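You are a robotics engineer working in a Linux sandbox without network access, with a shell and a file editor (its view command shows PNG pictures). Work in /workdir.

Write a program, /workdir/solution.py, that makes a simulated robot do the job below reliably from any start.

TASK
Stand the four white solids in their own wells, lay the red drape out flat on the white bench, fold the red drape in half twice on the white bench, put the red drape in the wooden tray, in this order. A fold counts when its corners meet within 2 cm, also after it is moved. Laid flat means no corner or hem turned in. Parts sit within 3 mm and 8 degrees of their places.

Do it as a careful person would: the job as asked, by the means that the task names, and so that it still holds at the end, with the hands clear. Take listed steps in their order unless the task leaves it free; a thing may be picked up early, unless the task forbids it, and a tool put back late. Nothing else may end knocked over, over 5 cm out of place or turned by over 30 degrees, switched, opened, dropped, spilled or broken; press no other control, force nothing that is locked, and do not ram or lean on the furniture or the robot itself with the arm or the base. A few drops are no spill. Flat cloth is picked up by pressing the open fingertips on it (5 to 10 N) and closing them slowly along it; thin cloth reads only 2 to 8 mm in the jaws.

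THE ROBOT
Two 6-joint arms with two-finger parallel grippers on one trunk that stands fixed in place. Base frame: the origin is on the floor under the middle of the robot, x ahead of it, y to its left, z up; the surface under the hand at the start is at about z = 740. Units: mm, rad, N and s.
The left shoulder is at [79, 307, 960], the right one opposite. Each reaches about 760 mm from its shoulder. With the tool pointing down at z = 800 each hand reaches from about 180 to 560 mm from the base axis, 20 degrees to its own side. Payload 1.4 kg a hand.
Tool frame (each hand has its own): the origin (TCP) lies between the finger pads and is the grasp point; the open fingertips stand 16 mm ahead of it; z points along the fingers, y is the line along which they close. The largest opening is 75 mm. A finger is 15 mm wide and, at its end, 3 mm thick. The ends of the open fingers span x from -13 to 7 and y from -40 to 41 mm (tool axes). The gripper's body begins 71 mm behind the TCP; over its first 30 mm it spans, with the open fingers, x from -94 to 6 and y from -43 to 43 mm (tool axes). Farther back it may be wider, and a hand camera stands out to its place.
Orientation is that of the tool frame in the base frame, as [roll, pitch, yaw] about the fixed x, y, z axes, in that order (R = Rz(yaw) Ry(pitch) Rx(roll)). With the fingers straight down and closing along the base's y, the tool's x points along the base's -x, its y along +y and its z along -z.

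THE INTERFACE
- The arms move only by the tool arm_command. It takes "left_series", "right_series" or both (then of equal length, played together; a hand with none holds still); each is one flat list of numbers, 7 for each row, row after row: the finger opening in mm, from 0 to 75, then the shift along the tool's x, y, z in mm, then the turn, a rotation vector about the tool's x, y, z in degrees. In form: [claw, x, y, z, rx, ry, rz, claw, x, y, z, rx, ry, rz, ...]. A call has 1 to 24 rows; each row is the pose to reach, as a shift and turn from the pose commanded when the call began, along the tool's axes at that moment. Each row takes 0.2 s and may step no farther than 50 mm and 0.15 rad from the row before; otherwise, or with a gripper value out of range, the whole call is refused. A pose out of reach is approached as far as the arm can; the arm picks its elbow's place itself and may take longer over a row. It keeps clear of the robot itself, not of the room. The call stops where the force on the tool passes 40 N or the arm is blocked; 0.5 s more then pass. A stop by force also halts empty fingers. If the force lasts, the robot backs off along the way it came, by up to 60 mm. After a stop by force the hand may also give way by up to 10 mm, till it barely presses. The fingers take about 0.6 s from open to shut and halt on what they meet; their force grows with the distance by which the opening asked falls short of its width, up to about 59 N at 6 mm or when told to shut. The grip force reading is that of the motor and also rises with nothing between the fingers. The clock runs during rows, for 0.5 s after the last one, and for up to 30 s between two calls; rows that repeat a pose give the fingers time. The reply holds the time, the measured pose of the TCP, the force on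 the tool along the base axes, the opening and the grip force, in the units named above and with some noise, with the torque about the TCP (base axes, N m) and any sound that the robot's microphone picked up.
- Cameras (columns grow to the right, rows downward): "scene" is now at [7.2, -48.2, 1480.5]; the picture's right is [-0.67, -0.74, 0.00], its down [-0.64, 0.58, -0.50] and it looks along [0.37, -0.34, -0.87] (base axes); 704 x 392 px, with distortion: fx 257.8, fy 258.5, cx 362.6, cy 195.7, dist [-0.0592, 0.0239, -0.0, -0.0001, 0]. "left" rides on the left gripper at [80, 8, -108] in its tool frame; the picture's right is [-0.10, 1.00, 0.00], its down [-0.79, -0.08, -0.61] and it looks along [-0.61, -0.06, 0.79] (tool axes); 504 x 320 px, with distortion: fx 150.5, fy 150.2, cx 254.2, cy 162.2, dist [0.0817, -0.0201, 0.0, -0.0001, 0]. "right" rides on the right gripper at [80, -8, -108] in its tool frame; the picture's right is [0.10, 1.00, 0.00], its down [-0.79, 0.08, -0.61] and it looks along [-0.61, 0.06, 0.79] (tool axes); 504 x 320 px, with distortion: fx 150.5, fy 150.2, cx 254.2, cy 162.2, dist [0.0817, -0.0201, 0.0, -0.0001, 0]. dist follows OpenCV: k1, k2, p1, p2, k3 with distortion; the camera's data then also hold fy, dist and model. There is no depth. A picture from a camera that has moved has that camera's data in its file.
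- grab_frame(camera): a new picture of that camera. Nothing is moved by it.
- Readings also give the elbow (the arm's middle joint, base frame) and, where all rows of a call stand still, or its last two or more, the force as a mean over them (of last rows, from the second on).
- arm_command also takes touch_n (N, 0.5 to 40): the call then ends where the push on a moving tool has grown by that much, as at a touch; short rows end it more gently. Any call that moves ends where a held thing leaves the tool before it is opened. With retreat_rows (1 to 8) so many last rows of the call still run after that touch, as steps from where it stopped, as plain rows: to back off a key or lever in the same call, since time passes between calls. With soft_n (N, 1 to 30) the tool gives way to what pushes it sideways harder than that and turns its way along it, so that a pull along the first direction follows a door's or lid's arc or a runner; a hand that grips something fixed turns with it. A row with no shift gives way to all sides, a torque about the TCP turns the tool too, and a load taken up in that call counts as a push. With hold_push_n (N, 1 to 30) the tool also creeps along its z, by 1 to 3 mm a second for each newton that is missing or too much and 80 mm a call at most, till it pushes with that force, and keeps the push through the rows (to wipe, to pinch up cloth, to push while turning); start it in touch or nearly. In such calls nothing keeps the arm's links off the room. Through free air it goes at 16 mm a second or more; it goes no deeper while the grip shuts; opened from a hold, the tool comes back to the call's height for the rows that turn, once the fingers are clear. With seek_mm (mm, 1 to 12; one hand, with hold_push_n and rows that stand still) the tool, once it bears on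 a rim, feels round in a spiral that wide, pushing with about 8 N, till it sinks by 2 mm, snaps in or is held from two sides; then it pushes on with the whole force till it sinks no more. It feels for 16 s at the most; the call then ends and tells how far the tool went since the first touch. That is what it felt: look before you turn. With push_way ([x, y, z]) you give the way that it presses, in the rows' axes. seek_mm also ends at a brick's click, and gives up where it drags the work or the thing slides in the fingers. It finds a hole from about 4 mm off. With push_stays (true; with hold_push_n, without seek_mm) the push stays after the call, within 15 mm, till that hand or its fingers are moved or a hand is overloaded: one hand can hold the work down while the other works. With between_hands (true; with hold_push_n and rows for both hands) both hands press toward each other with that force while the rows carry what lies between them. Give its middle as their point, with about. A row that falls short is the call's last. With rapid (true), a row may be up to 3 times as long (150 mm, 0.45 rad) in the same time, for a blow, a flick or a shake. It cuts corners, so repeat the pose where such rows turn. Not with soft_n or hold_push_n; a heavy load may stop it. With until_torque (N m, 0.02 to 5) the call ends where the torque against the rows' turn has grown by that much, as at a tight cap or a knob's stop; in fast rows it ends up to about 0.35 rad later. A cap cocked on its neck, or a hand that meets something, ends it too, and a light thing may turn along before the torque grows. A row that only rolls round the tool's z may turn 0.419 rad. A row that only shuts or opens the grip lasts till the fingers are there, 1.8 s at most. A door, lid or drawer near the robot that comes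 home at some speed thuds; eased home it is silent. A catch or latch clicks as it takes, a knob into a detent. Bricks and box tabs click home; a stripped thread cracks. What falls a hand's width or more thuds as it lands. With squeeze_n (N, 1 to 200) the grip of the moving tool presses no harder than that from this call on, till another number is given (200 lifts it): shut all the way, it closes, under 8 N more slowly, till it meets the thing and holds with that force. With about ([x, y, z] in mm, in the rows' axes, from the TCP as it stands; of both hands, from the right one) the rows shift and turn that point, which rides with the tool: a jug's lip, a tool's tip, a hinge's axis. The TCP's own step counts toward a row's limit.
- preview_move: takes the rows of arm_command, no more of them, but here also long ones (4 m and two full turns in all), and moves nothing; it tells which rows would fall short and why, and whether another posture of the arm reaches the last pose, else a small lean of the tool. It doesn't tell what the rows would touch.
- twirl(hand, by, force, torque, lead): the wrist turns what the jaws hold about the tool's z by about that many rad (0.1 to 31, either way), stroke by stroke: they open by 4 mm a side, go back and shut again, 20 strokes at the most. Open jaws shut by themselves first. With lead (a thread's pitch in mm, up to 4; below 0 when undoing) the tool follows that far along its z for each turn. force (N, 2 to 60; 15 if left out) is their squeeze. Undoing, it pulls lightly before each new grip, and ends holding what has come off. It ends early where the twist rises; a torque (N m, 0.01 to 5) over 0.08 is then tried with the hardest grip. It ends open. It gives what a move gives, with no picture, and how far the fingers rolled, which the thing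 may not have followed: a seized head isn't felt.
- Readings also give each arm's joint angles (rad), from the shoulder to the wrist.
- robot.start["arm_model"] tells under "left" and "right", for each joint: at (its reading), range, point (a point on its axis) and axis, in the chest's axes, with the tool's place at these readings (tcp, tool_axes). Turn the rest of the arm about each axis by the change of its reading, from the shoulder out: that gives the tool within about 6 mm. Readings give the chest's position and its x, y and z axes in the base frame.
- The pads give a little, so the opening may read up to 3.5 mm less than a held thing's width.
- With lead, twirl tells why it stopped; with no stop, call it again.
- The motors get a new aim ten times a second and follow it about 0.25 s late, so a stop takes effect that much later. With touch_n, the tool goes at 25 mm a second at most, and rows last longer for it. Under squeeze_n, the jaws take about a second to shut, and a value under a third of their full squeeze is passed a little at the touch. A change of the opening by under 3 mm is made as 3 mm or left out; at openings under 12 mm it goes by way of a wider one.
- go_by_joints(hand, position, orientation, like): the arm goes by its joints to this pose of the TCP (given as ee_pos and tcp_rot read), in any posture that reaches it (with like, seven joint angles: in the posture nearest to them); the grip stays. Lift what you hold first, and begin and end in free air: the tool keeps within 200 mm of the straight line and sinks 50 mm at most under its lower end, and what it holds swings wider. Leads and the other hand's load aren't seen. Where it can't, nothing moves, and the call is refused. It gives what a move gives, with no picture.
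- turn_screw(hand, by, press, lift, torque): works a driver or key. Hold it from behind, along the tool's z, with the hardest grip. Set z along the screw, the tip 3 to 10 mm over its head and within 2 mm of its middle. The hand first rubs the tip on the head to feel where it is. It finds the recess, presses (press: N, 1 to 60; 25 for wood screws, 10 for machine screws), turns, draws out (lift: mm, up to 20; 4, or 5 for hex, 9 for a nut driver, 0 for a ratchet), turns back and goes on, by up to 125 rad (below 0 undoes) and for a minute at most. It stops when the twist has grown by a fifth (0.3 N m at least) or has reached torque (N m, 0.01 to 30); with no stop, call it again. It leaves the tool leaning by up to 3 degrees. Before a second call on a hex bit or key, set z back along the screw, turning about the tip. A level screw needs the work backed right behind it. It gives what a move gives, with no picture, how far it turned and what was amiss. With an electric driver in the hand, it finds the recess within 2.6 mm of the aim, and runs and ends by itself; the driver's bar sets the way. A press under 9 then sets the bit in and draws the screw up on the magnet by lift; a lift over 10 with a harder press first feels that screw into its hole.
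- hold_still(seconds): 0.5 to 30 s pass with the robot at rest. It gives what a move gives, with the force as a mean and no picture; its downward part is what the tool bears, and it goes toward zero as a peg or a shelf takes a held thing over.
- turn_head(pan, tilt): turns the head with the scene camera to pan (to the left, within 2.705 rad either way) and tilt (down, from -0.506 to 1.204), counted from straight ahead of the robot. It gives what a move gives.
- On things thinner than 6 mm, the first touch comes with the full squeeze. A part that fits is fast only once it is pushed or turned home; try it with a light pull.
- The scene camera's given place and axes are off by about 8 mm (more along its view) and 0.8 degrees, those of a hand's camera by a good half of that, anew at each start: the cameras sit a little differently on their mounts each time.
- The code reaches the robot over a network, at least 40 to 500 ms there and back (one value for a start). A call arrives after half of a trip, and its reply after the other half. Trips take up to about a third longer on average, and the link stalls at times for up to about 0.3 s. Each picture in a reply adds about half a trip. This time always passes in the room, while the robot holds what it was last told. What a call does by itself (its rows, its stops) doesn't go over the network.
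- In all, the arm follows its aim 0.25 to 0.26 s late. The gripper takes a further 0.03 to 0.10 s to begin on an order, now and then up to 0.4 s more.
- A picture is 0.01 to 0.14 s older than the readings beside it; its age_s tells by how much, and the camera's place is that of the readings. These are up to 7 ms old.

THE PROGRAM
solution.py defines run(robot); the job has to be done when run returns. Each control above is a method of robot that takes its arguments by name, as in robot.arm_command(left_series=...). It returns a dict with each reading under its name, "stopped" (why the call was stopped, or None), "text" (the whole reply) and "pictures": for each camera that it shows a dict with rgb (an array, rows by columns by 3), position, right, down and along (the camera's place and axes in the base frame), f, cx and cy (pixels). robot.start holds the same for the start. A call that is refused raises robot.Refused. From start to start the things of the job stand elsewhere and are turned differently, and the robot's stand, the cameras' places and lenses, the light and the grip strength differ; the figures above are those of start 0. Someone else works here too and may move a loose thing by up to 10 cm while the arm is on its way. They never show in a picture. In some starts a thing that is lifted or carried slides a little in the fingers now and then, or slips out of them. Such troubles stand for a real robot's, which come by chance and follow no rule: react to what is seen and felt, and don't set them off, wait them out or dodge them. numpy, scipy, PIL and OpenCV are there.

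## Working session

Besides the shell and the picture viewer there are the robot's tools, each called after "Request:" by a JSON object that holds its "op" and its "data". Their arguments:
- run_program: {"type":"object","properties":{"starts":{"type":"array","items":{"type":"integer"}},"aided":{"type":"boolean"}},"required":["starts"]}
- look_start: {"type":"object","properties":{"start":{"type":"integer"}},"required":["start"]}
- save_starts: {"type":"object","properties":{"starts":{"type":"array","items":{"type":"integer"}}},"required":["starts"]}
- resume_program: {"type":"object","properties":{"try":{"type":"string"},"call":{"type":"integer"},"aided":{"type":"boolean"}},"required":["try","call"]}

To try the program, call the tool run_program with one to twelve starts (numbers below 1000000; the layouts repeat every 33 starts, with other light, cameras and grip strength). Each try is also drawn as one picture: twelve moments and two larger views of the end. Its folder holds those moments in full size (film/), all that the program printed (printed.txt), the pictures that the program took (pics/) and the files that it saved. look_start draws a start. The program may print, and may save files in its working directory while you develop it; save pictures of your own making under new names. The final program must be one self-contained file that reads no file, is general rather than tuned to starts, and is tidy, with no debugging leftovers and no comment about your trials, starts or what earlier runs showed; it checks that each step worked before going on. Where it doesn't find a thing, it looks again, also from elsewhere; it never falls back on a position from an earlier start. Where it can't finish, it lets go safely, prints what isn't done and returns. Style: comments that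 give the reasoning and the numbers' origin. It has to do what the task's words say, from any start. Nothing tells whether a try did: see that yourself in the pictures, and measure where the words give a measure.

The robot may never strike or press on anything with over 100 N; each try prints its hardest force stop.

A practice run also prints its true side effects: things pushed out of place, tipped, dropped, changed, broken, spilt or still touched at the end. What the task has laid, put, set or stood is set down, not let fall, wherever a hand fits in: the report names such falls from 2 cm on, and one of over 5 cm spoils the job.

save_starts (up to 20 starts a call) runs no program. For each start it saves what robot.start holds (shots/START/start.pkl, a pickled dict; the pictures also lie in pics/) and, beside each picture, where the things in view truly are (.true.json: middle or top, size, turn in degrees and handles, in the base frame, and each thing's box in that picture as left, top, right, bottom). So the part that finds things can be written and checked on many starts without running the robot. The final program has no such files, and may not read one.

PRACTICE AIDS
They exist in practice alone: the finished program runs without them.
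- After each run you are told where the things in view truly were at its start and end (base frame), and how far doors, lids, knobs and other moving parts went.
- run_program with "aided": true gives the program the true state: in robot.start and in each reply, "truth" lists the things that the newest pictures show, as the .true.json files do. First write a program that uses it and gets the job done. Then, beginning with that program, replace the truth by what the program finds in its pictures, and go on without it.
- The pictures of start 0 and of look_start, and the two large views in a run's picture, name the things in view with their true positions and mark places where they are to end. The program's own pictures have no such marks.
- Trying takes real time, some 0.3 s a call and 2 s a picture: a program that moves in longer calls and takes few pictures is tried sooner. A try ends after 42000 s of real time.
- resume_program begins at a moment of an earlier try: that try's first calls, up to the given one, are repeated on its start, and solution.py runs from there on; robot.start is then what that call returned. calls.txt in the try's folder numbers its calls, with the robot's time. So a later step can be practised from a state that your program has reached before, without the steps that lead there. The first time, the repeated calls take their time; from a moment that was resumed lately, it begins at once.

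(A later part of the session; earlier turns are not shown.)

```bash
cd /workdir && cat src/75_hands.py
```

```text
# -------------------------------------------------------- handling the drape

FINGERTIP = np.array([0.0, 0.0, TIP])
TIP_HALF = 7.0  # half the length of a fingertip's end
PRESS = 7.0  # N
FIRM = 10.0  # N; with less, the wrist's friction can keep one of two open fingers off the cloth
LIGHT = 4.0  # N; this gathers only the top layer
EMPTY = 0.6  # shut fingers read 0 mm, with one layer between them 1.4 mm or more


class Pinch:
    """Where the two fingertips come down: the inner one on the cloth, where it stays, and the
    outer one on the bench beside it, from where it shoves the edge against the other."""

    span = 58.0
    tipped = 0.033  # rad; the outer finger stands 2 mm lower, so that no edge gets under it
    drift = 0.5     # the share of the span by which the hand moves as it shuts
    rise = 0.0      # the height of the point midway between the fingertips

    def __init__(self, inner, way, merit=0.0, span=None):
        self.inner, self.way, self.merit, self.span = at_height(inner, BENCH_Z), way, merit, span or self.span
        self.p, self.outer = self.inner - self.span / 2 * way, self.inner - self.span * way
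        self.yaw = heading(way) + np.pi / 2


class Pleat(Pinch):
    """A pinch with both fingertips on the cloth.

    The cloth keeps the crease of a pinch, so that an edge stays turned in after it.
    A pleat, though, can be drawn flat again by the fingers that made it.
    """

    span, tipped = 56.0, 0.0
    drift = 0.35   # a hand that is ahead of its fingers rocks onto the inner one
    margin = 16.0  # from the hems to the outer fingertip, which may land 8 mm off
    depth = span + margin


class CornerPleat(Pleat):
    """A short pleat, for a corner that juts out of a heap by little."""

    span, margin = 48.0, 10.0


class DiagonalPleat(Pleat):
    """A pleat across a corner; two of them are opened by pulling the corners apart."""

    span, margin = 58.0, 28.0


class Toe(DiagonalPleat):
    """The fingers of such a pleat when it is open again; only the outer one bears on the cloth."""

    tipped, drift = 0.12, 0.0
    rise = DiagonalPleat.span / 2 * np.sin(tipped)


class MiddlePleat(Pleat):
    """A pleat that both fingers gather alike, so that its ridge forms midway."""

    span, drift = 50.0, 0.0


class Scoop(Pinch):
    """Slanted fingers, of which the outer one slides under an edge that stands up, 2 mm over the bench."""

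    span, tipped = 40.0, 0.55
    rise = 2 + span / 2 * np.sin(tipped)


class Dab(Pinch):
    """Shut fingertips that only press on the cloth."""

    span, tipped = 0.0, 0.0


class Spread(Dab):
    """Open fingertips that only press on the cloth."""

    span = 74.0


def dabs(place, way):
    """Ways to press shut fingertips on a place."""
    return [Dab(place, rz(turn) @ way) for turn in np.arange(4) * np.pi / 4]


def diagonal_pleat(corner, hems, kind=DiagonalPleat):
    """A pleat whose crest cuts a corner off, given the ways of the two hems from there."""
    way = unit(hems[0] + hems[1])
    return kind(corner + (kind.margin + kind.span) * way, way)


def hem_ways(left, right):
    """The ways of the two hems from either end of a third, as seen from outside the cloth."""
    along = unit(right - left)
    return [(way, np.cross(UP, along)) for way in (along, -along)]


def middle_pleats(left, right, margins=(Pleat.margin, Pleat.margin), kind=MiddlePleat):
    """Pleats at both ends of a line along which the drape is to be lifted."""
    along = unit(right - left)
    away = np.cross(UP, along)
    return [kind(end + margin * way + kind.span / 2 * away, away)
            for end, way, margin in zip((left, right), (along, -along), margins)]


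def tip_pinches(point, hems, across):
    """Ways to pinch a tip of the cloth; it hangs best from fingers that close across the lifted edge."""
    middle = unit(hems[0] + hems[1])
    # From here on the cloth is wide enough for a fingertip that is a few millimetres off.
    base = point + min(14 / norm(np.cross(middle, hems[0])), 30) * middle
    ways = [rz(np.radians(skew)) @ middle for skew in range(-45, 46, 15)]
    return [Pinch(base + 30 * way, way, 0.2 * way @ across) for way in ways]


def corner_pleats(tip, across, deeper):
    """Ways to pleat a tip, so much deeper in than its width demands."""
    lifted, side = sorted(tip.hems, key=lambda hem: hem @ across)
    outer = tip.p + (Pleat.margin * lifted + CornerPleat.margin * side) / max(np.sin(tip.angle), 0.45)
    ways = (unit(side + share * lifted) for share in (0.0, 0.25, 0.55, 1.0))
    return [CornerPleat(outer + (deeper + CornerPleat.span) * way, way, way @ side - 0.6) for way in ways]


class Grip:
    """A way for an arm to stand on a pinch."""

    def __init__(self, arm, pinch, yaw, lean):
        self.arm, self.pinch, self.yaw, self.lean = arm, pinch, yaw, lean
        self.R = turn_matrix(pinch.tipped * np.cross(pinch.way, UP)) @ tool_turn(yaw, lean)
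        self.facing = np.sign(self.R[:, 1] @ pinch.way)  # which of the fingers is the inner one
        self.merit = pinch.merit - 0.3 * lean ** 2
        self.q = arm.joints(*self.pose())

    def turns_into(self, other):
        """Whether the hand gets from this grip to another with the same finger inside, by the short way round."""
        return (self.arm, self.facing) == (other.arm, other.facing) and abs(self.yaw - other.yaw) < 2.2

    def pose(self, height=0.0, shut=False):
        """The tool's pose with the lowest corners of its fingertips so high over the bench."""
        lowest = FINGERTIP - [TIP_HALF * np.clip(8 * self.R[2, 0], -1, 1), 0, 0]
        middle = self.pinch.p + shut * self.pinch.drift * self.pinch.span * self.pinch.way - self.R @ FINGERTIP
        return at_height(middle, BENCH_Z + self.pinch.rise + height - self.R[2] @ lowest), self.R


def resampled(points, count):
    """So many points at even steps along a broken line, its first point left out."""
    return spread_over(points, count, np.cumsum(np.append(0, norm(np.diff(points, axis=0)) + 1e-6)))


def give_way(wishes, tilts, obstacles=()):
    """Tilt hands about their fingertips ({arm: (place, turn)}) no more than reach, obstacles and each other demand.

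    The search begins at tilts, a rotation vector for each hand. Gives the new
    tilts, the joint angles by hand, and by how much the worst margin falls short.
    """
    def poses(x):
        turns = [turn_matrix(tilt) @ R for tilt, (_, R) in zip(x.reshape(-1, 3), wishes.values())]
        return {arm: (tip - R @ FINGERTIP, R) for R, (arm, (tip, _)) in zip(turns, wishes.items())}

    def joints(x):
        return {arm.hand: arm.joints(*pose) for arm, pose in poses(x).items()}

    def lacks(x):
        margins = [arm.leeways(*pose) - 0.1 for arm, pose in poses(x).items()]
        for p, R in poses(x).values():
            balls = OPEN_HAND[BEHIND_FINGERS]
            margins += [[(thing.gap(p + balls[:, :3] @ R.T) - balls[:, 3] - 12).min() / 100] for thing in obstacles]
        if len(wishes) == 2:
            margins.append([(arms_gap(**joints(x)) - ARMS_APART) / 150])
        return np.maximum(-np.concatenate(margins), 0)

    def residuals(x):
        # A twist about the vertical wrinkles the cloth more than a tilt does.
        return np.concatenate([x * np.tile([1, 1, 1.5], len(wishes)), 0.7 * (x - tilts), 15 * lacks(x)])

    if tilts.any() or lacks(tilts).any():
        tilts = least_squares(lambda x: residuals(x - 1), tilts + 1, diff_step=2e-3, ftol=1e-2, xtol=1e-3,
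                              x_scale=0.1, max_nfev=25).x.round(3) - 1
    return tilts, joints(tilts), lacks(tilts).max()


def tilted(toward, degrees):
    """The turn that takes the top of an upright hand that way."""
    return turn_matrix(np.radians(degrees) * np.cross(UP, toward))


def openings(grips):
    return {grip.arm: grip.pinch.span for grip in grips}


def fingertips(pose):
    return pose[0] + pose[1] @ FINGERTIP


class Hands:
    """Pinching, carrying and releasing cloth."""

    def __init__(self, cell):
        self.cell = cell
        self.held = {}     # the grip of each arm that holds cloth
        self.bearing = {}  # the turn that is wished for its hand
        self.tilt = {}     # and how that has given way

    def obstacles(self, tray):
        """What the hands must keep clear of; of the tray, only its walls."""
        walls = [TRAY_WALL.at(tray.place(136 * level(side)), tray.R @ rz(side)) for side in np.arange(4) * np.pi / 2]
        return walls + [thing for thing in self.cell.obstacles(but=SHEET) if thing is not self.cell.tray]

    def grips(self, arm, pinches, tray=None):
        """The grips of an arm on any of the pinches that are within its reach, the best first."""
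        grips, obstacles, balls = [], self.obstacles(tray or self.cell.tray), hand_balls(pinches[0].span)
        balls = balls[balls[:, 2] < 0]  # the fingertips are meant to touch the bench
        pinches = [pinch for pinch in pinches if min(
            thing.gap(np.linspace(pinch.outer, pinch.inner, 4) + 6 * UP).min() for thing in obstacles) > 15]
        for pinch, flip in itertools.product(pinches, (0, np.pi)):
            azimuth = heading(pinch.p - arm.shoulder)
            for lean in LEANS:
                grip = Grip(arm, pinch, azimuth + wrap(pinch.yaw + flip - azimuth), lean)
                ease = self.cell.ease(arm, *grip.pose(), balls, obstacles)
                grip.merit += min(ease, 0.45) - 0.03 * abs(grip.yaw - azimuth)
                grips += [grip] * bool(ease > 0.05)
        return sorted(grips, key=lambda grip: -grip.merit)

    def pair(self, for_left, for_right, suits=bool, tray=None, apart=ARMS_APART):
        """The best grips of both hands, on their choices of pinches, that keep the arms apart, or None."""
        lefts = list(filter(suits, self.grips(self.cell.left, for_left, tray)))
        pairs = itertools.product(lefts, lefts and filter(suits, self.grips(self.cell.right, for_right, tray)))
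        for pair in sorted(pairs, key=lambda pair: -pair[0].merit - pair[1].merit)[:8000]:
            if (arms_gap(pair[0].q, pair[1].q) > apart
                    and arms_gap(*(grip.arm.joints(*grip.pose(LIFT)) for grip in pair)) > apart):
                return pair
        return None

    def toes(self, ends):
        """The fingers on the ends of a hem that has been set down."""
        return [[diagonal_pleat(end, hems, Toe)] for end, hems in zip(ends, hem_ways(*ends))]

    def hem_pair(self, pleats, goals):
        """Grips on the ends of a hem with which it can be set down again at goals, or None."""
        landings = [grip for arm, toes in zip(self.cell.arms, self.toes(goals)) for grip in self.grips(arm, toes)]
        return self.pair(*zip(pleats), lambda grip: any(grip.turns_into(landing) for landing in landings))

    def hover(self, grips):
        self.cell.travel_all({grip.arm: grip.pose(LIFT) for grip in grips}, claw=openings(grips), rest=0)
        self.cell.play({grip.arm: grip.arm.line(*grip.pose(40), 20) for grip in grips})

    def approach(self, grips, outline):
        """Bring the hands over their pinches, and see that the drape still lies as in outline."""
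        cell = self.cell
        self.hover(grips)
        views = [cell.look(grip.arm) for grip in grips]
        shares = [outline.agreement(view, grip.pinch.p) for grip, view in zip(grips, views)]
        for grip, view in zip(grips, views): show(view, [], "over" + grip.arm.hand[0], [outline.points[::3], [grip.pinch.inner, grip.pinch.outer]], 1)  # dev
        for grip, share in zip(grips, shares): print("   agreement %.2f" % share, grip.arm.hand, grip.pinch.inner[:2], np.degrees([grip.yaw, grip.lean]).round(), "%.2f" % grip.merit, type(grip.pinch).__name__)  # dev
        if min(shares) < 0.75:
            # Glare can hide the cloth's colour from a hand's camera, so the head has the last word.
            view = cell.glance()
            if min(outline.agreement(view, grip.pinch.p) for grip in grips) < 0.88:
                raise Moved("the drape no longer lies where it was seen")
            self.hover(grips)

    def press(self, grips, force, within=np.inf):
        """Set the fingertips down, within so many mm along the line on which they close, and press them on.

        Under the push the cloth goes along with them, so it is the first touch that counts.
        """
        cell, arms = self.cell, [grip.arm for grip in grips]
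        cell.play({grip.arm: grip.arm.line(*grip.pose(30), 20, rows=3) for grip in grips}, claw=openings(grips))
        cell.settle(arms, tries=2)
        # A push that begins in the air would swing the soft hand aside.
        cell.play({grip.arm: grip.arm.line(*grip.pose(-1), 5) for grip in grips}, rest=1)
        if any(arm.pose[0][2] > arm.goal[0][2] + 18 for arm in arms):
            raise Moved("a finger has landed on something")
        print("   touch", *[arm.pose[0] - arm.goal[0] for arm in arms])  # dev
        for _ in range(4):
            misses = {grip: (grip.pinch.p - fingertips(grip.arm.pose)) @ grip.pinch.way for grip in grips}
            if within < 99: print("   misses", np.array(list(misses.values())))  # dev
            aims = {grip.arm: grip.arm.goal[0] + 0.7 * miss * grip.pinch.way
                    for grip, miss in misses.items() if abs(miss) > within}
            if not aims:
                break
            cell.play({arm: arm.line(arm.goal[0] + 8 * UP, rows=2) + [arm.joints(aim + 20 * UP, arm.goal[1])] * 2
                       for arm, aim in aims.items()}, rest=0)
            cell.play({arm: arm.line(aim, step=5) for arm, aim in aims.items()}, rest=1)
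        cell.play({arm: arm.line(arm.goal[0] + UP, rows=3) for arm in arms}, push=-force * UP)
        for grip in grips:
            self.bearing[grip.arm], self.tilt[grip.arm] = grip.R, np.zeros(3)

    def pinch(self, grips, force):
        """Press the open fingertips down, close them slowly and lift them a little.

        It takes the force only to start the pleat; at the end it would draw in more cloth than was meant.
        """
        cell, arms = self.cell, [grip.arm for grip in grips]
        self.press(grips, force)
        for arm in arms: print("   pressed", arm.hand, arm.pose[0] - arm.goal[0], arm.force)  # dev
        self.held.update({grip.arm: grip for grip in grips})
        cell.play({grip.arm: grip.arm.line(*grip.pose(shut=True), rows=10) for grip in grips},
                  push=-0.65 * force * UP, claw=0.0)
        for arm in arms: print("   shut", arm.hand, arm.pose[0] - arm.goal[0], arm.force)  # dev
        cell.play({grip.arm: grip.arm.line(*grip.pose(15, shut=True), 7) for grip in grips})
        print("   widths", [arm.width for arm in arms], "call", SPY[0].calls)  # dev

    def scoop(self, grips, far):
        """Set the fingers down, advance them so far and shut them."""
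        cell, arms = self.cell, [grip.arm for grip in grips]
        cell.play({grip.arm: grip.arm.line(*grip.pose(25), 20, rows=2) for grip in grips}, claw=openings(grips))
        cell.settle(arms, tries=2)
        cell.play({grip.arm: grip.arm.line(*grip.pose(), 6) for grip in grips}, rest=0)
        cell.play({grip.arm: grip.arm.line(grip.arm.goal[0] + far * grip.pinch.way, step=6) for grip in grips})
        print("   scoop", *[g.arm.pose[0] - g.arm.goal[0] for g in grips]); trace(cell, "under", look=cell.right)  # dev
        cell.stay(arms, 6, claw=0.0)
        for grip in grips:
            self.held[grip.arm], self.bearing[grip.arm], self.tilt[grip.arm] = grip, grip.R, np.zeros(3)
        if any(arm.width < EMPTY for arm in arms):
            raise Moved("the fingers got no cloth")

    def course(self, ways, vectors, step):
        """Joint rows that take the fingertips along broken lines ({arm: points}) while the hands turn by rotation vectors.

        Cloth doesn't mind a twist, so the hands give way as far as the arms need it. Also gives
        how they have given way in the end, and by how much each row falls short of its margins.
        """
        lines = [[fingertips(arm.goal), *points] for arm, points in ways.items()]
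        count = int(max(*150 * norm(list(vectors.values())),
                        *(norm(np.diff(line, axis=0)).sum() for line in lines)) / step) + 1
        tilts, rows, lacks = np.concatenate([self.tilt[arm] for arm in ways]), [], []
        for t, *places in zip(np.arange(1, count + 1) / count, *(resampled(line, count) for line in lines)):
            near = [thing for thing in self.cell.obstacles(but=SHEET) if thing.gap(np.array(places)).min() < 180]
            tilts, joints, lack = give_way({arm: (p, turn_matrix(t * vectors[arm]) @ self.bearing[arm])
                                            for arm, p in zip(ways, places)}, tilts, near)
            rows.append(joints)
            lacks.append(lack)
        return rows, tilts.reshape(-1, 3), lacks

    def carry(self, ways, turn=np.eye(3), step=25.0, **options):
        """Take the fingertips along broken lines while the hands turn by a matrix, or by one each."""
        vectors = {arm: turn_vector(turn[arm] if isinstance(turn, dict) else turn) for arm in ways}
        rows, tilts, lacks = self.course(ways, vectors, step)
        if max(lacks) > 0.02 or abs(tilts).max() > 0.5: print("   lack %.2f" % max(lacks), np.degrees(tilts).round().ravel())  # dev
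        if max(lacks) > 0.2:
            raise Failed("the hands cannot carry the drape that way")
        for arm, tilt in zip(ways, tilts):
            self.tilt[arm], self.bearing[arm] = tilt, turn_matrix(vectors[arm]) @ self.bearing[arm]
        self.cell.play({arm: [row[arm.hand] for row in rows] for arm in ways}, **options)
        if any(arm.claw == 0 and arm.width < EMPTY for arm in self.held):
            raise Failed("the drape has slipped from the fingers")

    def can_hold(self, ways):
        """Whether the hands, borne as they are, get along these ways with ease."""
        _, tilts, lacks = self.course(ways, {arm: np.zeros(3) for arm in ways}, 25.0)
        return max(lacks) < 0.03 and norm(tilts).max() < 1.4

    def slide_plan(self, start, end, turn):
        """The best grips at both ends of a slide, during which the hand turns."""
        plans = []
        for arm, way in itertools.product(self.cell.arms, np.arange(4) * np.pi / 4):
            ends = [self.grips(arm, [Spread(p + Spread.span / 2 * level(yaw), level(yaw))])
                    for p, yaw in ((start, way), (end, way + turn))]
            plans += [(a.merit + b.merit, a, b) for a, b in itertools.product(*ends) if abs(b.yaw - a.yaw - turn) < 1]
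        if not plans:
            raise Failed("no hand can slide the folded drape there")
        return max(plans, key=first)[1:]

    def slide(self, outline, start, end, turn):
        """Press two spread fingertips on the folded drape and take it along the bench."""
        start, end = self.slide_plan(start, end, turn)
        self.approach([start], outline)
        self.press([start], 4)
        count = int(max(norm(end.pinch.p - start.pinch.p) / 12, abs(end.yaw - start.yaw) / 0.08)) + 2
        knots = spread_over([(grip.yaw, grip.lean, *grip.pinch.p) for grip in (start, end)], count)
        rows = [Grip(start.arm, Dab(p, level(yaw + np.pi / 2)), yaw, lean).q for yaw, lean, *p in knots]
        self.cell.play({start.arm: rows}, push=-3 * UP)
        print("   slid", start.arm.pose[0] - start.arm.goal[0], start.arm.force, np.degrees(turn_vector(start.arm.pose[1] @ start.arm.goal[1].T)))  # dev
        self.cell.move(start.arm, start.arm.goal[0] + LIFT * UP, step=12, rest=0)

    @property
    def span(self):
        """How far the fingertips of the two hands are apart."""
        return norm(fingertips(self.cell.left.pose) - fingertips(self.cell.right.pose))

    def raise_both(self, height, rest=2):
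        self.carry({arm: [fingertips(arm.goal) + height * UP] for arm in self.cell.arms}, step=16, rest=rest)

    def draw(self, outline, spots, middle, turn):
        """Press on two spots of the drape and slide them along the bench, till their middle is elsewhere and they have turned."""
        start, arms = spots.mean(0), self.cell.arms
        grips = self.pair(*(dabs(spot, unit(spot - start)) for spot in spots))
        if not grips:
            raise Failed("the hands cannot both reach the drape")
        self.approach(grips, outline)
        self.press(grips, 3)
        # The hands part a little, lest they push up a ridge.
        self.carry({arm: [at_height(start + t * (middle - start), BENCH_Z + 2) + rz(t * turn) @ (arm_of + 4 * t * unit(arm_of))
                          for t in np.linspace(0, 1, 9)[1:]] for arm, arm_of in zip(arms, spots - start)},
                   rz(turn), step=12, push=-2 * UP)
        self.raise_both(LIFT)

    def smooth(self, left, right, inward):
        """Stroke two corners outward, which topples one that stands up, press them flat and pull their hem taut.

        The pull goes along the threads; across them it would ruck the cloth up.
        """
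        cell, along = self.cell, unit(left - right)
        outward = dict(zip(cell.arms, (along, -along)))
        ways = [unit(inward - way) for way in outward.values()]
        grips = self.pair(*(dabs(corner + 14 * way, along) for corner, way in zip((left, right), ways)),
                          apart=ARMS_APART + 70)  # the strokes begin so much closer together
        if not grips:
            return
        self.hover(grips)
        cell.play({grip.arm: grip.arm.line(grip.pose(25)[0] + 50 * way, step=15) for grip, way in zip(grips, ways)}, rest=0)
        cell.play({grip.arm: grip.arm.line(grip.pose(8)[0] + 45 * way, step=6) for grip, way in zip(grips, ways)})
        cell.settle(cell.arms, tries=1)
        print("   skim", *[arm.pose[0] - arm.goal[0] for arm in cell.arms])  # dev
        cell.play({grip.arm: grip.arm.line(*grip.pose(7), 9) for grip in grips}, rest=1)
        cell.play({grip.arm: grip.arm.line(*grip.pose(), rows=3) for grip in grips}, push=-6 * UP)
        was = self.span  # dev
        cell.play({arm: arm.line(arm.goal[0] + 12 * way, rows=5) for arm, way in outward.items()},
                  push={arm: 6.0 * (0.5 * way - UP) for arm, way in outward.items()})
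        print("   pulled %.0f" % (self.span - was), *[(arm.pose[0] - arm.goal[0]) for arm in cell.arms])  # dev
        self.ease_off(outward)

    def ease_off(self, outward):
        """End a pull ({arm: its way}) and rise; hands that rose while pulling would snatch the cloth along."""
        self.cell.play({arm: arm.line(arm.goal[0] - 4 * way, rows=2) for arm, way in outward.items()}, push=-3 * UP, rest=0)
        self.cell.play({arm: arm.line(arm.goal[0] + LIFT * UP, step=15) for arm in outward}, rest=0)

    def abreast(self, frame, span, *stations):
        """Ways for both hands, span apart, through stations (x, z) of a frame."""
        return {arm: [frame.place(np.array([x, side * span / 2, z])) for x, z in stations]
                for arm, side in zip(self.cell.arms, (1, -1))}

    def landing(self, ends):
        """The grips in which the hands that hold a hem leave its ends at these places."""
        grips = self.pair(*self.toes(ends), lambda grip: self.held[grip.arm].turns_into(grip))
        if not grips:
            raise Failed("the hem cannot be set down there")
        return grips

    def turns_to(self, bearings):
        return {arm: R @ self.bearing[arm].T for arm, R in bearings.items()}

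    def set_down(self, grips, span):
        """Bring the pleated corners down from the far side, press on their flaps and draw them apart.

        The fingers land pointing outward while they close in a little, which splays the flaps out.
        """
        cell, inner = self.cell, np.array([grip.pinch.inner for grip in grips])
        along = unit(inner[0] - inner[1])
        frame = SHEET.at(inner.mean(0), rz(heading(along) - np.pi / 2))
        splayed = {grip.arm: tilted(grip.pinch.way, 35) @ grip.R for grip in grips}
        self.carry(self.abreast(frame, span, (62, 52)), self.turns_to(splayed), step=20, rest=0)
        self.carry(self.abreast(frame, span, (42, 34)), step=12, rest=0)
        self.carry(self.abreast(frame, span - 20, (40, 8)), step=8, rest=0)
        self.held, outward = {}, dict(zip(cell.arms, (along, -along)))
        pushes = {grip.arm: -PRESS * (UP + 0.4 * grip.pinch.way) for grip in grips}

        def slide(apart, station, **options):
            places = self.abreast(frame, apart, station)
            return {grip.arm: grip.arm.line(places[grip.arm][0] - grip.R @ FINGERTIP, grip.R, **options) for grip in grips}

        cell.play(slide(span - 20, (36, -1), step=25))
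        cell.stay(cell.arms, 2, push=-PRESS * UP, rest=0)
        trace(cell, "set", frame, False)  # dev
        cell.play(slide(span, (0, -1), step=9), push=pushes, rest=0)
        cell.play(slide(span + 14, (-20, Toe.rise - 1), rows=9), Toe.span, pushes, rest=0)
        trace(cell, "opened", frame, False)  # dev
        was = norm(cell.left.pose[0] - cell.right.pose[0])  # dev
        cell.play({arm: arm.line(arm.goal[0] + 8 * way, rows=3) for arm, way in outward.items()},
                  push={arm: PRESS * (0.5 * way - UP) for arm, way in outward.items()})
        print("   tauten %.0f" % (norm(cell.left.pose[0] - cell.right.pose[0]) - was), *[(arm.pose[0] - arm.goal[0], arm.force) for arm in cell.arms])  # dev
        self.ease_off(outward)

    def release(self, toward, opening=50.0, comb=()):
        """Open toward one side only, so that the finger that bears on the cloth doesn't drag it, and rise.

        The pinched hem stands up between the fingers and would topple back. To comb it flat,
        the fingertips first pass points that are given from where they are, with heights over the bench.
        """
        opened, ways, middle = {}, {}, np.mean([arm.goal[0] for arm in self.held], 0)
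        for arm in self.held:
            p, R = arm.goal
            out = opening / 2 * R[:, 1] * np.sign(R[:, 1] @ (toward + 0.5 * unit(p - middle)))
            opened[arm] = [fingertips(arm.goal) + out + 2 * max(0.0, -out[2]) * UP]
            foot = at_height(opened[arm][0], BENCH_Z + abs(out[2]) + TIP_HALF * abs(R[2, 0]))
            ways[arm] = opened[arm] + [foot + point for point in comb]
        self.carry(opened, step=6, claw=opening)
        self.carry({arm: way + [way[-1] + LIFT * UP] for arm, way in ways.items()}, step=10 if len(comb) else 20)
        self.held = {}

    def give_up(self, site):
        """After a mishap: lower what is still held onto the site, and get the hands clear."""
        cell = self.cell
        self.held = {arm: grip for arm, grip in self.held.items() if arm.claw == 0 and arm.width > EMPTY}
        idle = [arm for arm in cell.arms if arm not in self.held]
        try:
            if idle:
                cell.let_go(idle, Pinch.span)
                cell.park(idle)
            if self.held:
                tips = {arm: fingertips(arm.goal) for arm in self.held}
                middle = np.mean(list(tips.values()), 0)
                # Cloth that hangs is drawn out over the site; cloth that lies is left there.
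                way = [at_height(middle, BENCH_Z + 20)]
                if middle[2] > CLEAR_Z:
                    way = site.place(np.array([[-60, 0, middle[2] - BENCH_Z], [130, 0, 20]]))
                self.carry({arm: tip - middle + np.array(way) for arm, tip in tips.items()}, step=20)
                self.release(site.R[:, 0])
        except Failed as trouble:
            print(f"Letting go where the hands are: {trouble}.")
            for arm in cell.arms:
                arm.claw = Pinch.span
            cell.back_off(cell.arms)
            self.held = {}

    def stretch(self, most):
        """Draw the hands apart till the cloth between them is taut; gives their distance."""
        left, right = arms = self.cell.arms
        while True:
            ends = [fingertips(arm.goal) for arm in arms]
            asked, span = norm(ends[0] - ends[1]), self.span
            if asked - span > 18 or asked > most:
                print("   stretch %.0f %.0f" % (asked, span))  # dev
                return span
            out = 10 * unit(ends[0] - ends[1])
            self.carry({left: [ends[0] + out], right: [ends[1] - out]})
```

```bash
cd /workdir && for d in runs/163_start* runs/165_start*; do awk -v d=$d '/RESULT fold1/{f=1} /RESULT fold2/{f=0} f&&/^T (before|shut|hang|folded)/{sub(/^T /,""); if($1=="before"){print "== " d; sub(/ top.*/,"")} print}' $d/log.txt | sed -e 's/ top [0-9]*//' | cut -c1-140; done
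```

```text
== runs/163_start0
before x 190,199,-193,-197 y -95,-97,-93,-94 z 1,4,4,1
shut x 157,171,-175,-179 y -113,-111,-89,-91 z 1,4,4,1 tip -1,77,10 w2.2 tip 0,-70,4 w3.0 
hang x 236,246,215,220 y -98,-101,-91,-89 z 23,20,11,11 tip 238,73,194 w2.2 tip 236,-71,193 w3.0 WORST 34
folded x 47,55,43,51 y -85,-83,-74,-69 z 1,3,1,1 WORST 17
== runs/163_start12
before x 197,198,-199,-196 y -96,-98,-96,-95 z 1,5,3,1
shut x 177,179,-185,-182 y -96,-97,-92,-92 z 1,5,3,1 tip -1,84,3 w2.7 tip -3,-75,3 w3.0 
hang x 247,251,200,218 y -90,-97,-94,-91 z 11,18,14,13 tip 240,77,196 w2.7 tip 235,-76,193 w3.0 WORST 51
folded x 78,77,67,77 y -96,-99,-99,-93 z 2,8,1,1 WORST 12
== runs/163_start17
before x 198,195,-198,-199 y -99,-102,-95,-96 z 4,4,2,1
shut x 186,179,-178,-181 y -91,-96,-100,-100 z 4,3,2,1 tip -3,86,4 w2.0 tip 1,-73,9 w3.1 
hang x 226,244,225,226 y -92,-98,-92,-92 z 6,16,7,10 tip 236,80,197 w2.0 tip 235,-80,196 w3.1 WORST 21
folded x 63,63,57,62 y -118,-118,-109,-110 z 4,5,1,2 WORST 11
== runs/163_start21
before x 197,188,-203,-198 y -101,-100,-93,-96 z 7,1,1,1
shut x 179,171,-183,-179 y -101,-100,-97,-99 z 8,1,1,1 tip 2,85,2 w1.7 tip -2,-72,7 w2.5 
hang x 281,252,231,231 y -100,-107,-105,-99 z 23,21,11,15 tip 236,79,193 w1.7 tip 240,-77,198 w2.5 WORST 51
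folded x 72,71,67,61 y -101,-105,-107,-108 z 12,1,1,1 WORST 17
== runs/163_start22
before x 195,189,-198,-197 y -101,-97,-92,-97 z 3,1,6,5
shut x 177,172,-179,-179 y -98,-96,-95,-97 z 3,1,4,4 tip -2,87,2 w2.2 tip -1,-71,8 w2.9 
hang x 262,253,231,230 y -101,-92,-92,-93 z 10,6,1,1 tip 237,77,190 w2.2 tip 236,-78,190 w2.9 WORST 34
folded x 71,72,74,63 y -101,-97,-99,-103 z 6,2,1,1 WORST 11
== runs/163_start25
before x 192,195,-199,-199 y -96,-101,-102,-103 z 1,4,2,1
shut x 174,176,-186,-186 y -90,-95,-98,-99 z 1,4,2,1 tip -6,85,3 w2.2 tip -7,-74,11 w2.6 
hang x 253,257,229,250 y -87,-89,-97,-93 z 2,6,1,1 tip 236,77,192 w2.2 tip 237,-79,193 w2.6 WORST 29
folded x 76,78,66,73 y -95,-98,-104,-98 z 2,3,1,1 WORST 13
== runs/163_start26
before x 194,195,-194,-197 y -95,-99,-98,-99 z 1,2,2,1
shut x 175,177,-178,-180 y -98,-101,-95,-95 z 1,2,2,1 tip -1,84,4 w2.2 tip -1,-74,3 w2.9 
hang x 235,238,215,223 y -94,-99,-96,-98 z 11,17,13,10 tip 235,78,196 w2.2 tip 236,-78,192 w2.9 WORST 23
folded x 71,73,56,68 y -100,-102,-106,-103 z 2,2,1,1 WORST 17
== runs/163_start29
before x 197,200,-196,-191 y -97,-99,-101,-100 z 5,7,3,1
shut x 179,180,-173,-171 y -98,-99,-106,-104 z 5,6,4,1 tip -1,86,3 w2.0 tip 0,-76,5 w3.2 
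hang x 239,246,216,233 y -95,-99,-96,-91 z 4,10,3,2 tip 235,82,189 w2.0 tip 237,-83,189 w3.2 WORST 30
folded x 72,72,62,68 y -109,-109,-109,-104 z 6,7,1,3 WORST 11
== runs/163_start4
before x 193,192,-191,-194 y -102,-95,-98,-97 z 5,5,1,1
shut x 177,176,-179,-180 y -101,-95,-91,-89 z 6,5,1,2 tip 1,80,3 w1.7 tip -2,-68,3 w2.3 
hang x 262,252,219,213 y -97,-89,-99,-97 z 17,14,10,12 tip 236,72,191 w1.6 tip 235,-69,190 w2.2 WORST 49
folded x 67,68,63,57 y -107,-96,-107,-106 z 7,9,1,1 WORST 17
== runs/163_start8
before x 199,194,-196,-189 y -101,-101,-82,-92 z 1,2,3,12
shut x 177,172,-152,-153 y -101,-103,-108,-110 z 1,2,7,7 tip -3,88,1 w1.8 tip 1,-73,10 w2.8 
hang x 235,237,224,224 y -104,-109,-120,-121 z 5,19,29,31 tip 236,79,190 w1.8 tip 238,-82,197 w2.4 WORST 32
folded x 83,78,49,59 y -97,-99,-108,-108 z 1,2,1,1 WORST 35
== runs/165_start72
before x 202,195,-199,-183 y -96,-96,-90,-91 z 3,1,2,13
shut x 182,175,-181,-167 y -105,-106,-100,-95 z 3,1,2,13 tip -3,85,1 w2.0 tip -3,-79,6 w2.3 
hang x 281,247,214,205 y -119,-117,-109,-104 z 25,21,13,31 tip 234,80,184 w2.0 tip 240,-83,196 w2.3 WORST 77
folded x 76,77,72,46 y -107,-106,-106,-95 z 5,1,1,0 WORST 32
== runs/165_start73
before x -195,195,198,-194 y -95,-93,-91,-96 z 4,17,3,3
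shut x -181,175,181,-181 y -90,-93,-92,-92 z 4,18,3,3 tip -2,79,5 w2.2 tip -4,-71,9 w2.2 
hang x 221,274,255,222 y -84,-86,-76,-80 z 14,28,4,13 tip 239,69,204 w2.2 tip 235,-73,197 w1.8 WORST 55
folded x 54,53,75,62 y -81,-76,-62,-75 z 1,17,3,1 WORST 30
== runs/165_start73
before x 200,-193,-193,197 y -95,-94,-95,-88 z 4,8,1,1
shut x 183,-177,-179,182 y -92,-94,-95,-87 z 4,8,1,1 tip -1,85,5 w2.9 tip -1,-74,4 w3.6 
hang x 259,206,221,254 y -99,-87,-94,-85 z 15,15,8,11 tip 238,78,195 w2.9 tip 236,-77,192 w3.6 WORST 54
folded x 39,31,39,41 y -68,-68,-68,-63 z 9,1,6,5 WORST 12
== runs/165_start74
before x 193,188,-195,-196 y -100,-99,-100,-102 z 3,1,1,2
shut x 171,169,-187,-187 y -104,-104,-93,-94 z 3,1,1,2 tip -1,84,3 w2.2 tip -8,-76,3 w3.2 
hang x 250,239,208,202 y -109,-99,-107,-108 z 15,9,9,11 tip 234,80,190 w2.2 tip 235,-82,191 w3.2 WORST 48
folded x 69,69,68,38 y -94,-92,-95,-79 z 12,8,8,1 WORST 36
== runs/165_start77
before x 195,191,-195,-192 y -100,-99,-94,-99 z 6,6,2,1
shut x 170,166,-167,-167 y -105,-103,-105,-108 z 5,5,3,1 tip -2,83,3 w2.2 tip -5,-68,10 w2.6 
hang x 254,259,232,228 y -90,-85,-107,-90 z 2,8,19,2 tip 236,77,192 w2.2 tip 237,-76,189 w2.6 WORST 36
folded x 71,64,45,52 y -106,-104,-119,-84 z 6,6,1,1 WORST 35
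== runs/165_start77
before x 198,-188,-193,184 y -99,-94,-98,-84 z 1,5,7,13
shut x 179,-175,-180,165 y -97,-93,-96,-83 z 1,4,6,13 tip -1,81,4 w2.1 tip 0,-70,11 w2.6 
hang x 224,220,209,261 y -97,-97,-103,-84 z 10,17,14,28 tip 232,75,192 w2.1 tip 236,-75,198 w2.5 WORST 57
folded x 74,64,60,60 y -93,-95,-99,-78 z 2,1,1,16 WORST 25
== runs/165_start80
before x 192,197,-199,-199 y -102,-103,-98,-96 z 1,2,3,1
shut x 170,174,-182,-184 y -104,-104,-96,-94 z 1,2,3,1 tip -1,85,2 w2.1 tip -4,-73,4 w3.0 
hang x 237,237,209,216 y -106,-108,-108,-103 z 18,19,16,18 tip 237,79,193 w2.1 tip 237,-77,195 w2.9 WORST 28
folded x 62,66,50,56 y -113,-111,-115,-112 z 3,3,1,1 WORST 16
== runs/165_start82
before x 197,201,-189,-191 y -99,-98,-98,-99 z 1,1,2,1
shut x 190,183,-177,-184 y -95,-97,-90,-87 z 1,2,2,2 tip 3,77,10 w2.1 tip 4,-73,4 w1.8 
hang x 193,241,225,165 y -25,-99,-89,63 z 1,14,4,3 tip 240,81,185 w2.1 tip 234,-72,188 w1.8 
folded x 104,67,67,46 y -13,-105,-105,54 z 1,2,1,0 
== runs/165_start82
before x 194,-190,-183,195 y -91,-103,-103,-91 z 1,1,1,1
shut x 179,-178,-171,179 y -93,-95,-95,-92 z 1,1,2,1 tip 1,82,11 w2.4 tip 0,-74,3 w3.0 
hang x 244,232,224,250 y -94,-93,-91,-97 z 14,7,12,20 tip 237,79,199 w2.7 tip 231,-77,190 w3.0 WORST 28
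folded x 60,60,48,57 y -113,-111,-112,-114 z 1,1,1,3 WORST 12
== runs/165_start84
before x -196,189,194,-195 y -101,-93,-96,-100 z 5,14,3,1
shut x -176,176,181,-175 y -102,-85,-87,-101 z 6,14,3,1 tip -3,84,2 w2.6 tip 6,-76,5 w3.0 
hang x 241,263,249,248 y -90,-85,-88,-91 z 1,15,2,2 tip 235,78,193 w2.6 tip 232,-79,185 w3.0 WORST 26
folded x 57,56,63,64 y -112,-104,-110,-111 z 1,16,6,1 WORST 18
== runs/165_start90
before x -187,195,193,-194 y -97,-96,-95,-95 z 3,2,1,2
shut x -173,176,177,-178 y -97,-98,-96,-95 z 4,2,1,2 tip 1,82,13 w1.9 tip 3,-76,5 w3.7 
hang x 200,256,250,225 y -92,-95,-91,-91 z 15,16,10,7 tip 238,79,197 w2.1 tip 235,-77,191 w3.5 WORST 56
folded x 59,69,70,69 y -104,-105,-102,-98 z 1,6,6,1 WORST 12
== runs/165_start93
before x 198,195,-199,-195 y -98,-95,-92,-96 z 5,1,3,4
shut x 185,183,-174,-172 y -91,-89,-103,-105 z 5,1,3,4 tip -1,83,3 w2.2 tip 5,-74,8 w2.4 
hang x 264,252,239,205 y -95,-89,-88,-91 z 7,2,1,3 tip 233,77,191 w2.2 tip 237,-79,188 w2.4 WORST 59
folded x 65,74,70,24 y -104,-96,-94,-68 z 4,1,1,1 WORST 57
hangs x -161,-172,-174,-182 y -197,-190,195,190 z 181,53,48,187 tip -190,183,294 w2.0 tip -189,-182,290 w2.0 
hang x 311,318,328,337 y -157,-128,140,184 z 1,297,308,22 tip 308,141,346 w1.8 tip 306,-144,331 w2.2 
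hangs x -172,-181,-192,-190 y -187,-184,200,180 z 20,190,191,38 tip -191,186,285 w2.0 tip -189,-188,278 w2.0 
hang x 297,335,276,292 y -112,-131,157,112 z 296,4,6,297 tip 307,126,338 w2.0 tip 307,-128,321 w1.8 
hangs x -197,-164,-182,-231 y -172,-170,212,184 z 162,8,5,201 tip -191,175,262 w2.0 tip -187,-172,258 w1.8 
hangs x -159,-189,-195,-183 y -176,-180,171,196 z 1,322,256,41 tip -194,170,318 w1.8 tip -189,-173,313 w1.8 
hang x 317,359,329,288 y -107,-124,205,119 z 307,24,21,309 tip 307,141,342 w2.0 tip 307,-141,335 w1.8 
hangs x -189,-167,-204,-209 y -175,-189,173,168 z 203,69,11,261 tip -194,177,298 w2.2 tip -188,-178,298 w1.8 
hangs x -154,-183,-191,-181 y -182,-186,166,178 z 28,313,286,66 tip -197,169,348 w1.8 tip -189,-174,347 w1.8 
hang x 305,351,346,298 y -136,-112,199,117 z 288,15,46,317 tip 309,141,350 w2.0 tip 307,-144,325 w1.8 
hangs x -198,-159,-180,-206 y -187,-172,199,192 z 160,17,1,168 tip -190,187,260 w2.0 tip -187,-185,255 w1.8 
hang x 315,314,306,296 y -152,-102,130,136 z 1,308,305,35 tip 307,137,343 w2.0 tip 306,-137,328 w2.0 
hangs x -163,-187,-194,-196 y -191,-180,199,175 z 30,206,199,54 tip -191,183,294 w1.8 tip -188,-182,291 w2.0 
hang x 303,348,351,294 y -115,-140,183,118 z 298,10,12,306 tip 306,129,342 w1.8 tip 307,-129,332 w2.0 
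hangs x -192,-176,-183,-205 y -192,-181,203,188 z 161,9,1,174 tip -191,185,261 w2.0 tip -189,-185,257 w1.8 
hang x 341,305,305,305 y -158,-102,127,158 z 1,317,299,24 tip 308,135,339 w2.0 tip 305,-137,343 w2.0 
hangs x -149,-186,-199,-185 y -186,-181,202,184 z 24,202,188,41 tip -191,185,285 w2.0 tip -187,-182,282 w1.8 
hang x 298,354,355,303 y -132,-149,198,124 z 297,13,14,315 tip 308,133,346 w2.0 tip 307,-136,332 w1.8 
hangs x -189,-167,-178,-203 y -191,-182,198,179 z 161,17,1,180 tip -192,184,260 w2.0 tip -187,-184,259 w1.8 
== runs/165_start96
before x 198,196,-195,-191 y -89,-97,-98,-99 z 1,1,8,1
shut x 174,152,-178,-174 y -96,-110,-95,-97 z 1,1,8,1 tip 2,81,7 w2.8 tip 0,-69,4 w3.0 
hang x 233,231,197,232 y -84,-87,-86,-83 z 4,21,10,4 tip 237,78,197 w2.8 tip 236,-72,187 w3.0 WORST 36
folded x 65,52,48,65 y -113,-119,-116,-108 z 2,2,1,1 WORST 19
== runs/165_start97
before x -195,198,195,-193 y -98,-99,-94,-98 z 1,6,4,1
shut x -178,181,179,-177 y -99,-97,-92,-99 z 2,6,4,1 tip -2,84,3 w2.0 tip 0,-77,5 w2.8 
hang x 200,265,257,242 y -96,-102,-93,-97 z 16,23,12,16 tip 238,78,193 w2.2 tip 236,-78,197 w2.6 WORST 65
folded x 59,70,73,69 y -101,-101,-93,-96 z 1,6,5,1 WORST 16
```

```bash
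cd /workdir && grep -n -B12 -A3 "no hand can slide" runs/165_start77/log.txt | cut -c1-170 | head -60; cat tools/states.py; grep -h "ahead\|berth" runs/165_start*/log.txt runs/163_start*/log.txt | paste -sd' ' | sed 's/   */ /g' | cut -c1-3000
```

```text
529-   refind holder 0.82 vs truth [-2.5  3.8  2.2] tilt 0/0
530-   refind tray 0.90 vs truth [ 1.  -1.4  2.7] tilt 0/0
531-   quad [354.9  92.8] len [201.3 197.3 201.8 200. ] blunt [0.3 3.2 3.2 6.9] waves [1.  1.7 9.3 2.8] area 0.259
532-T folded x 71,64,45,52 y -106,-104,-119,-84 z 6,6,1,1 top 28 WORST 35
533-RESULT fold2 36 z [6. 6. 1. 1.] top 28.0 open 0.27 call 723 real 4395
534-   check 9
535-   refind holder 0.84 vs truth [-2.4  4.3  2.1] tilt 0/0
536-   refind tray 0.91 vs truth [ 1.2 -1.6  2.7] tilt 0/0
537-   quad [354.7  92.6] len [200.7 196.  201.5 200.7] blunt [0.6 3.5 2.7 7.3] waves [1.2 2.1 8.7 2.7] area 0.259
538-T stow x 77,69,52,55 y 192,193,176,212 z 6,6,1,1 top 28 WORST 35
539-   ahead -29 aside 281 turn 0.05
540-   berth [345.  50.] [641.1  24.1] -5 [0. 0.]
541:Laying the drape out again: no hand can slide the folded drape there.
542-   refind holder 0.82 vs truth [-2.3  4.   2.1] tilt 0/0
543-   refind tray 0.91 vs truth [ 1.  -1.4  2.7] tilt 0/0
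544-   quad [354.5  92.8] len [200.6 197.2 201.  200.4] blunt [1.3 4.4 2.6 6.5] waves [0.9 2.  9.  2.3] area 0.259
--
902-   refind holder 0.80 vs truth [-2.5  3.6  2.2] tilt 0/0
903-   refind tray 0.91 vs truth [ 1.3 -1.6  2.6] tilt 0/0
904-   quad [354.7  99. ] len [194.8 196.7 190.4 201.7] blunt [1.5 1.2 1.1 7. ] waves [1.1 3.3 0.7 1.9] area 0.248
905-T folded x 74,64,60,60 y -93,-95,-99,-78 z 2,1,1,16 top 19 WORST 25
906-RESULT fold2 26 z [ 2.  1.  1. 16.] top 19.0 open 0.26 call 1213 real 7696
907-   check 7
908-   refind holder 0.82 vs truth [-2.4  3.7  2.2] tilt 0/0
909-   refind tray 0.91 vs truth [ 1.1 -1.4  2.7] tilt 0/0
910-   quad [354.8  99.1] len [195.9 196.9 190.2 202.1] blunt [1.9 1.3 1.3 7.7] waves [1.8 3.7 1.1 1.5] area 0.248
911-T stow x 78,68,65,63 y 205,202,198,219 z 2,1,1,16 top 19 WORST 25
912-   ahead -30 aside 287 turn 0.13
913-   berth [345.  50.] [641.1  24.1] -5 [0. 0.]
914:Laying the drape out again: no hand can slide the folded drape there.
915-   refind holder 0.82 vs truth [-2.3  4.   2.1] tilt 0/0
916-   refind tray 0.90 vs truth [ 1.  -1.5  2.8] tilt 0/0
917-   quad [354.5  99.1] len [194.4 196.3 190.1 201.7] blunt [1.5 1.4 0.5 8. ] waves [1.5 3.7 0.8 2.5] area 0.248
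exec(open('/workdir/tools/cells.py').read())
import builtins,re
def print(*a): pass
def is_corner(p): return ''
def restore(run,call):
    d=pickle.load(open("/workdir/runs/%s/keep_%03d.pkl"%(run,call),"rb")); r=R0(); r.start=pickle.load(open("/workdir/shots/0/start.pkl","rb")); c=Cell(r)
    for o,s in zip(c.arms+list(c.cameras.values()),d["arms"]+d["cams"]): o.__dict__.update(s)
    for k,s in d["things"].items(): o=copy.copy(HOLDER); o.__dict__.update(s); setattr(c,k,o)
    shapes={s.name:s for s in SOLIDS+[HOLDER,TRAY]}
    c.solids={k:shapes[k].at(*v) for k,v in d["solids"].items()}; c.homes={k:shapes[k].at(*v) for k,v in d["homes"].items()}; c.seated=d["seated"]
    return c,d["more"]
def spreads(runs):
    for d in sorted(sum([glob.glob('/workdir/runs/%s_start*'%r) for r in runs],[])):
        yield d.split('/')[-1],sorted(glob.glob(d+'/dbg_*spread.pkl'),key=lambda f:int(f.split('_')[-2]))
def state(run,f):
    c,more=restore(run,int(f.split('_')[-2])); v,_,_,T=load_dbg(f); c.heap=find_heap(v); s=Spreading(Hands(c)); s.site=SHEET.at(*more['site']); s.by_hem=more.get('by_hem',0)
    return c,s,v,T
say=builtins.print
 ahead -12 aside 291 turn 0.01 berth [ 345. -100.] [637.7 -48.4] 10 [0. 0.] ahead 294 aside 4 turn -0.00 ahead 15 aside -1 turn 0.04 ahead 442 aside 141 turn -0.29 berth [ 375. -375.] [ 644.4 -249.4] 25 [0. 0.] ahead 302 aside -3 turn -0.06 ahead 9 aside -4 turn 0.02 ahead -0 aside 273 turn 0.02 berth [345. -25.] [641.1 0.9] 5 [0. 0.] ahead 295 aside 3 turn 0.00 ahead 11 aside 2 turn 0.07 ahead -29 aside 281 turn 0.05 berth [345. 50.] [641.1 24.1] -5 [0. 0.] ahead -30 aside 287 turn 0.13 berth [345. 50.] [641.1 24.1] -5 [0. 0.] ahead 33 aside 320 turn -0.07 berth [ 345. -225.] [ 624.3 -123.3] 20 [0. 0.] ahead 300 aside 2 turn 0.03 ahead 13 aside -3 turn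 -0.02 ahead 169 aside 433 turn 0.67 berth [ 345. -350.] [ 614.4 -224.4] 25 [0. 0.] ahead 306 aside 1 turn -0.01 ahead 5 aside 0 turn 0.09 ahead -12 aside 277 turn -0.06 berth [345. -75.] [632.1 1.9] 15 [0. 0.] ahead 297 aside 2 turn -0.02 ahead 9 aside -9 turn -0.06 ahead 424 aside -17 turn -0.65 berth [ 345. -375.] [ 624.3 -273.3] 20 [0. 0.] ahead 305 aside -3 turn -0.01 ahead 12 aside -6 turn -0.03 ahead 58 aside 284 turn -0.24 berth [345. -50.] [614.4 75.6] 25 [0. 0.] ahead 296 aside 1 turn -0.00 ahead 9 aside 1 turn 0.03 ahead 476 aside 13 turn -0.64 berth [ 315. -300.] [ 612.2 -300. ] 0 [0. 0.] ahead 300 aside 1 turn 0.00 ahead 14 aside -2 turn 0.05 ahead 55 aside 339 turn 0.03 berth [ 345. -175.] [ 642.2 -175. ] 0 [0. 0.] ahead 294 aside 4 turn 0.02 ahead 16 aside -4 turn -0.04 beyond 550 ahead 124 aside -62 turn -0.34 berth [ 360. -375.] [ 629.4 -249.4] 25 [0. 0.] beyond 415 ahead 7 aside -9 turn -0.00 beyond 157 ahead -254 aside -2 turn -0.11 beyond 551 ahead 120 aside 54 turn -0.44 berth [ 360. -375.] [ 629.4 -249.4] 25 [0. 0.] beyond 407 ahead 5 aside -2 turn 0.02 beyond 117 ahead -284 aside -3 turn 0.00 beyond 414 ahead -206 aside 291 turn -0.38 berth [345. -75.] [624.3 26.7] 20 [0. 0.] beyond 390 ahead -9 aside -0 turn -0.00 beyond 137 ahead -288 aside -17 turn -0.13 beyond 372 ahead -313 aside 271 turn -0.04 berth [345. -25.] [641.1 0.9] 5 [0. 0.] beyond 394 ahead -1 aside 8 turn 0.01 beyond 110 ahead -284 aside -2 turn 0.06 beyond 439 ahead -224 aside 337 turn 0.04 berth [ 345. -175.] [ 642.2 -175. ] 0 [0. 0.] beyond 395 ahead -5 aside 2 turn 0.03 beyond 123 ahead -284 aside -4 turn -0.02 beyond 345 ahead -247 aside 239 turn 0.03 berth [345. 100.] [637.7 151.6] 10 [0. 0.] beyond 398 ahead 3 aside 4 turn -0.00 beyond 120 ahead -282 aside -4 turn -0.03 beyond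 370 ahead -242 aside 269 turn -0.02 berth [345. -75.] [637.7 -23.4] 10 [0. 0.] beyond 404 ahead 5 aside -4 turn -0.01 beyond 120 ahead -284 aside -0 turn 0.11 beyond 366 ahead -316 aside 266 turn -0.01 berth [345. -50.] [641.1 -24.1] 5 [0. 0.] beyond 398 ahead -0 aside 4 turn 0.02 beyond 117 ahead -283 aside -8 turn -0.02 beyond 619 ahead 185 aside 25 turn -0.56 berth [ 315. -225.] [ 602.1 -301.9] -15 [0. 0.] beyond 397 ahead -3 aside 2 turn -0.00
```

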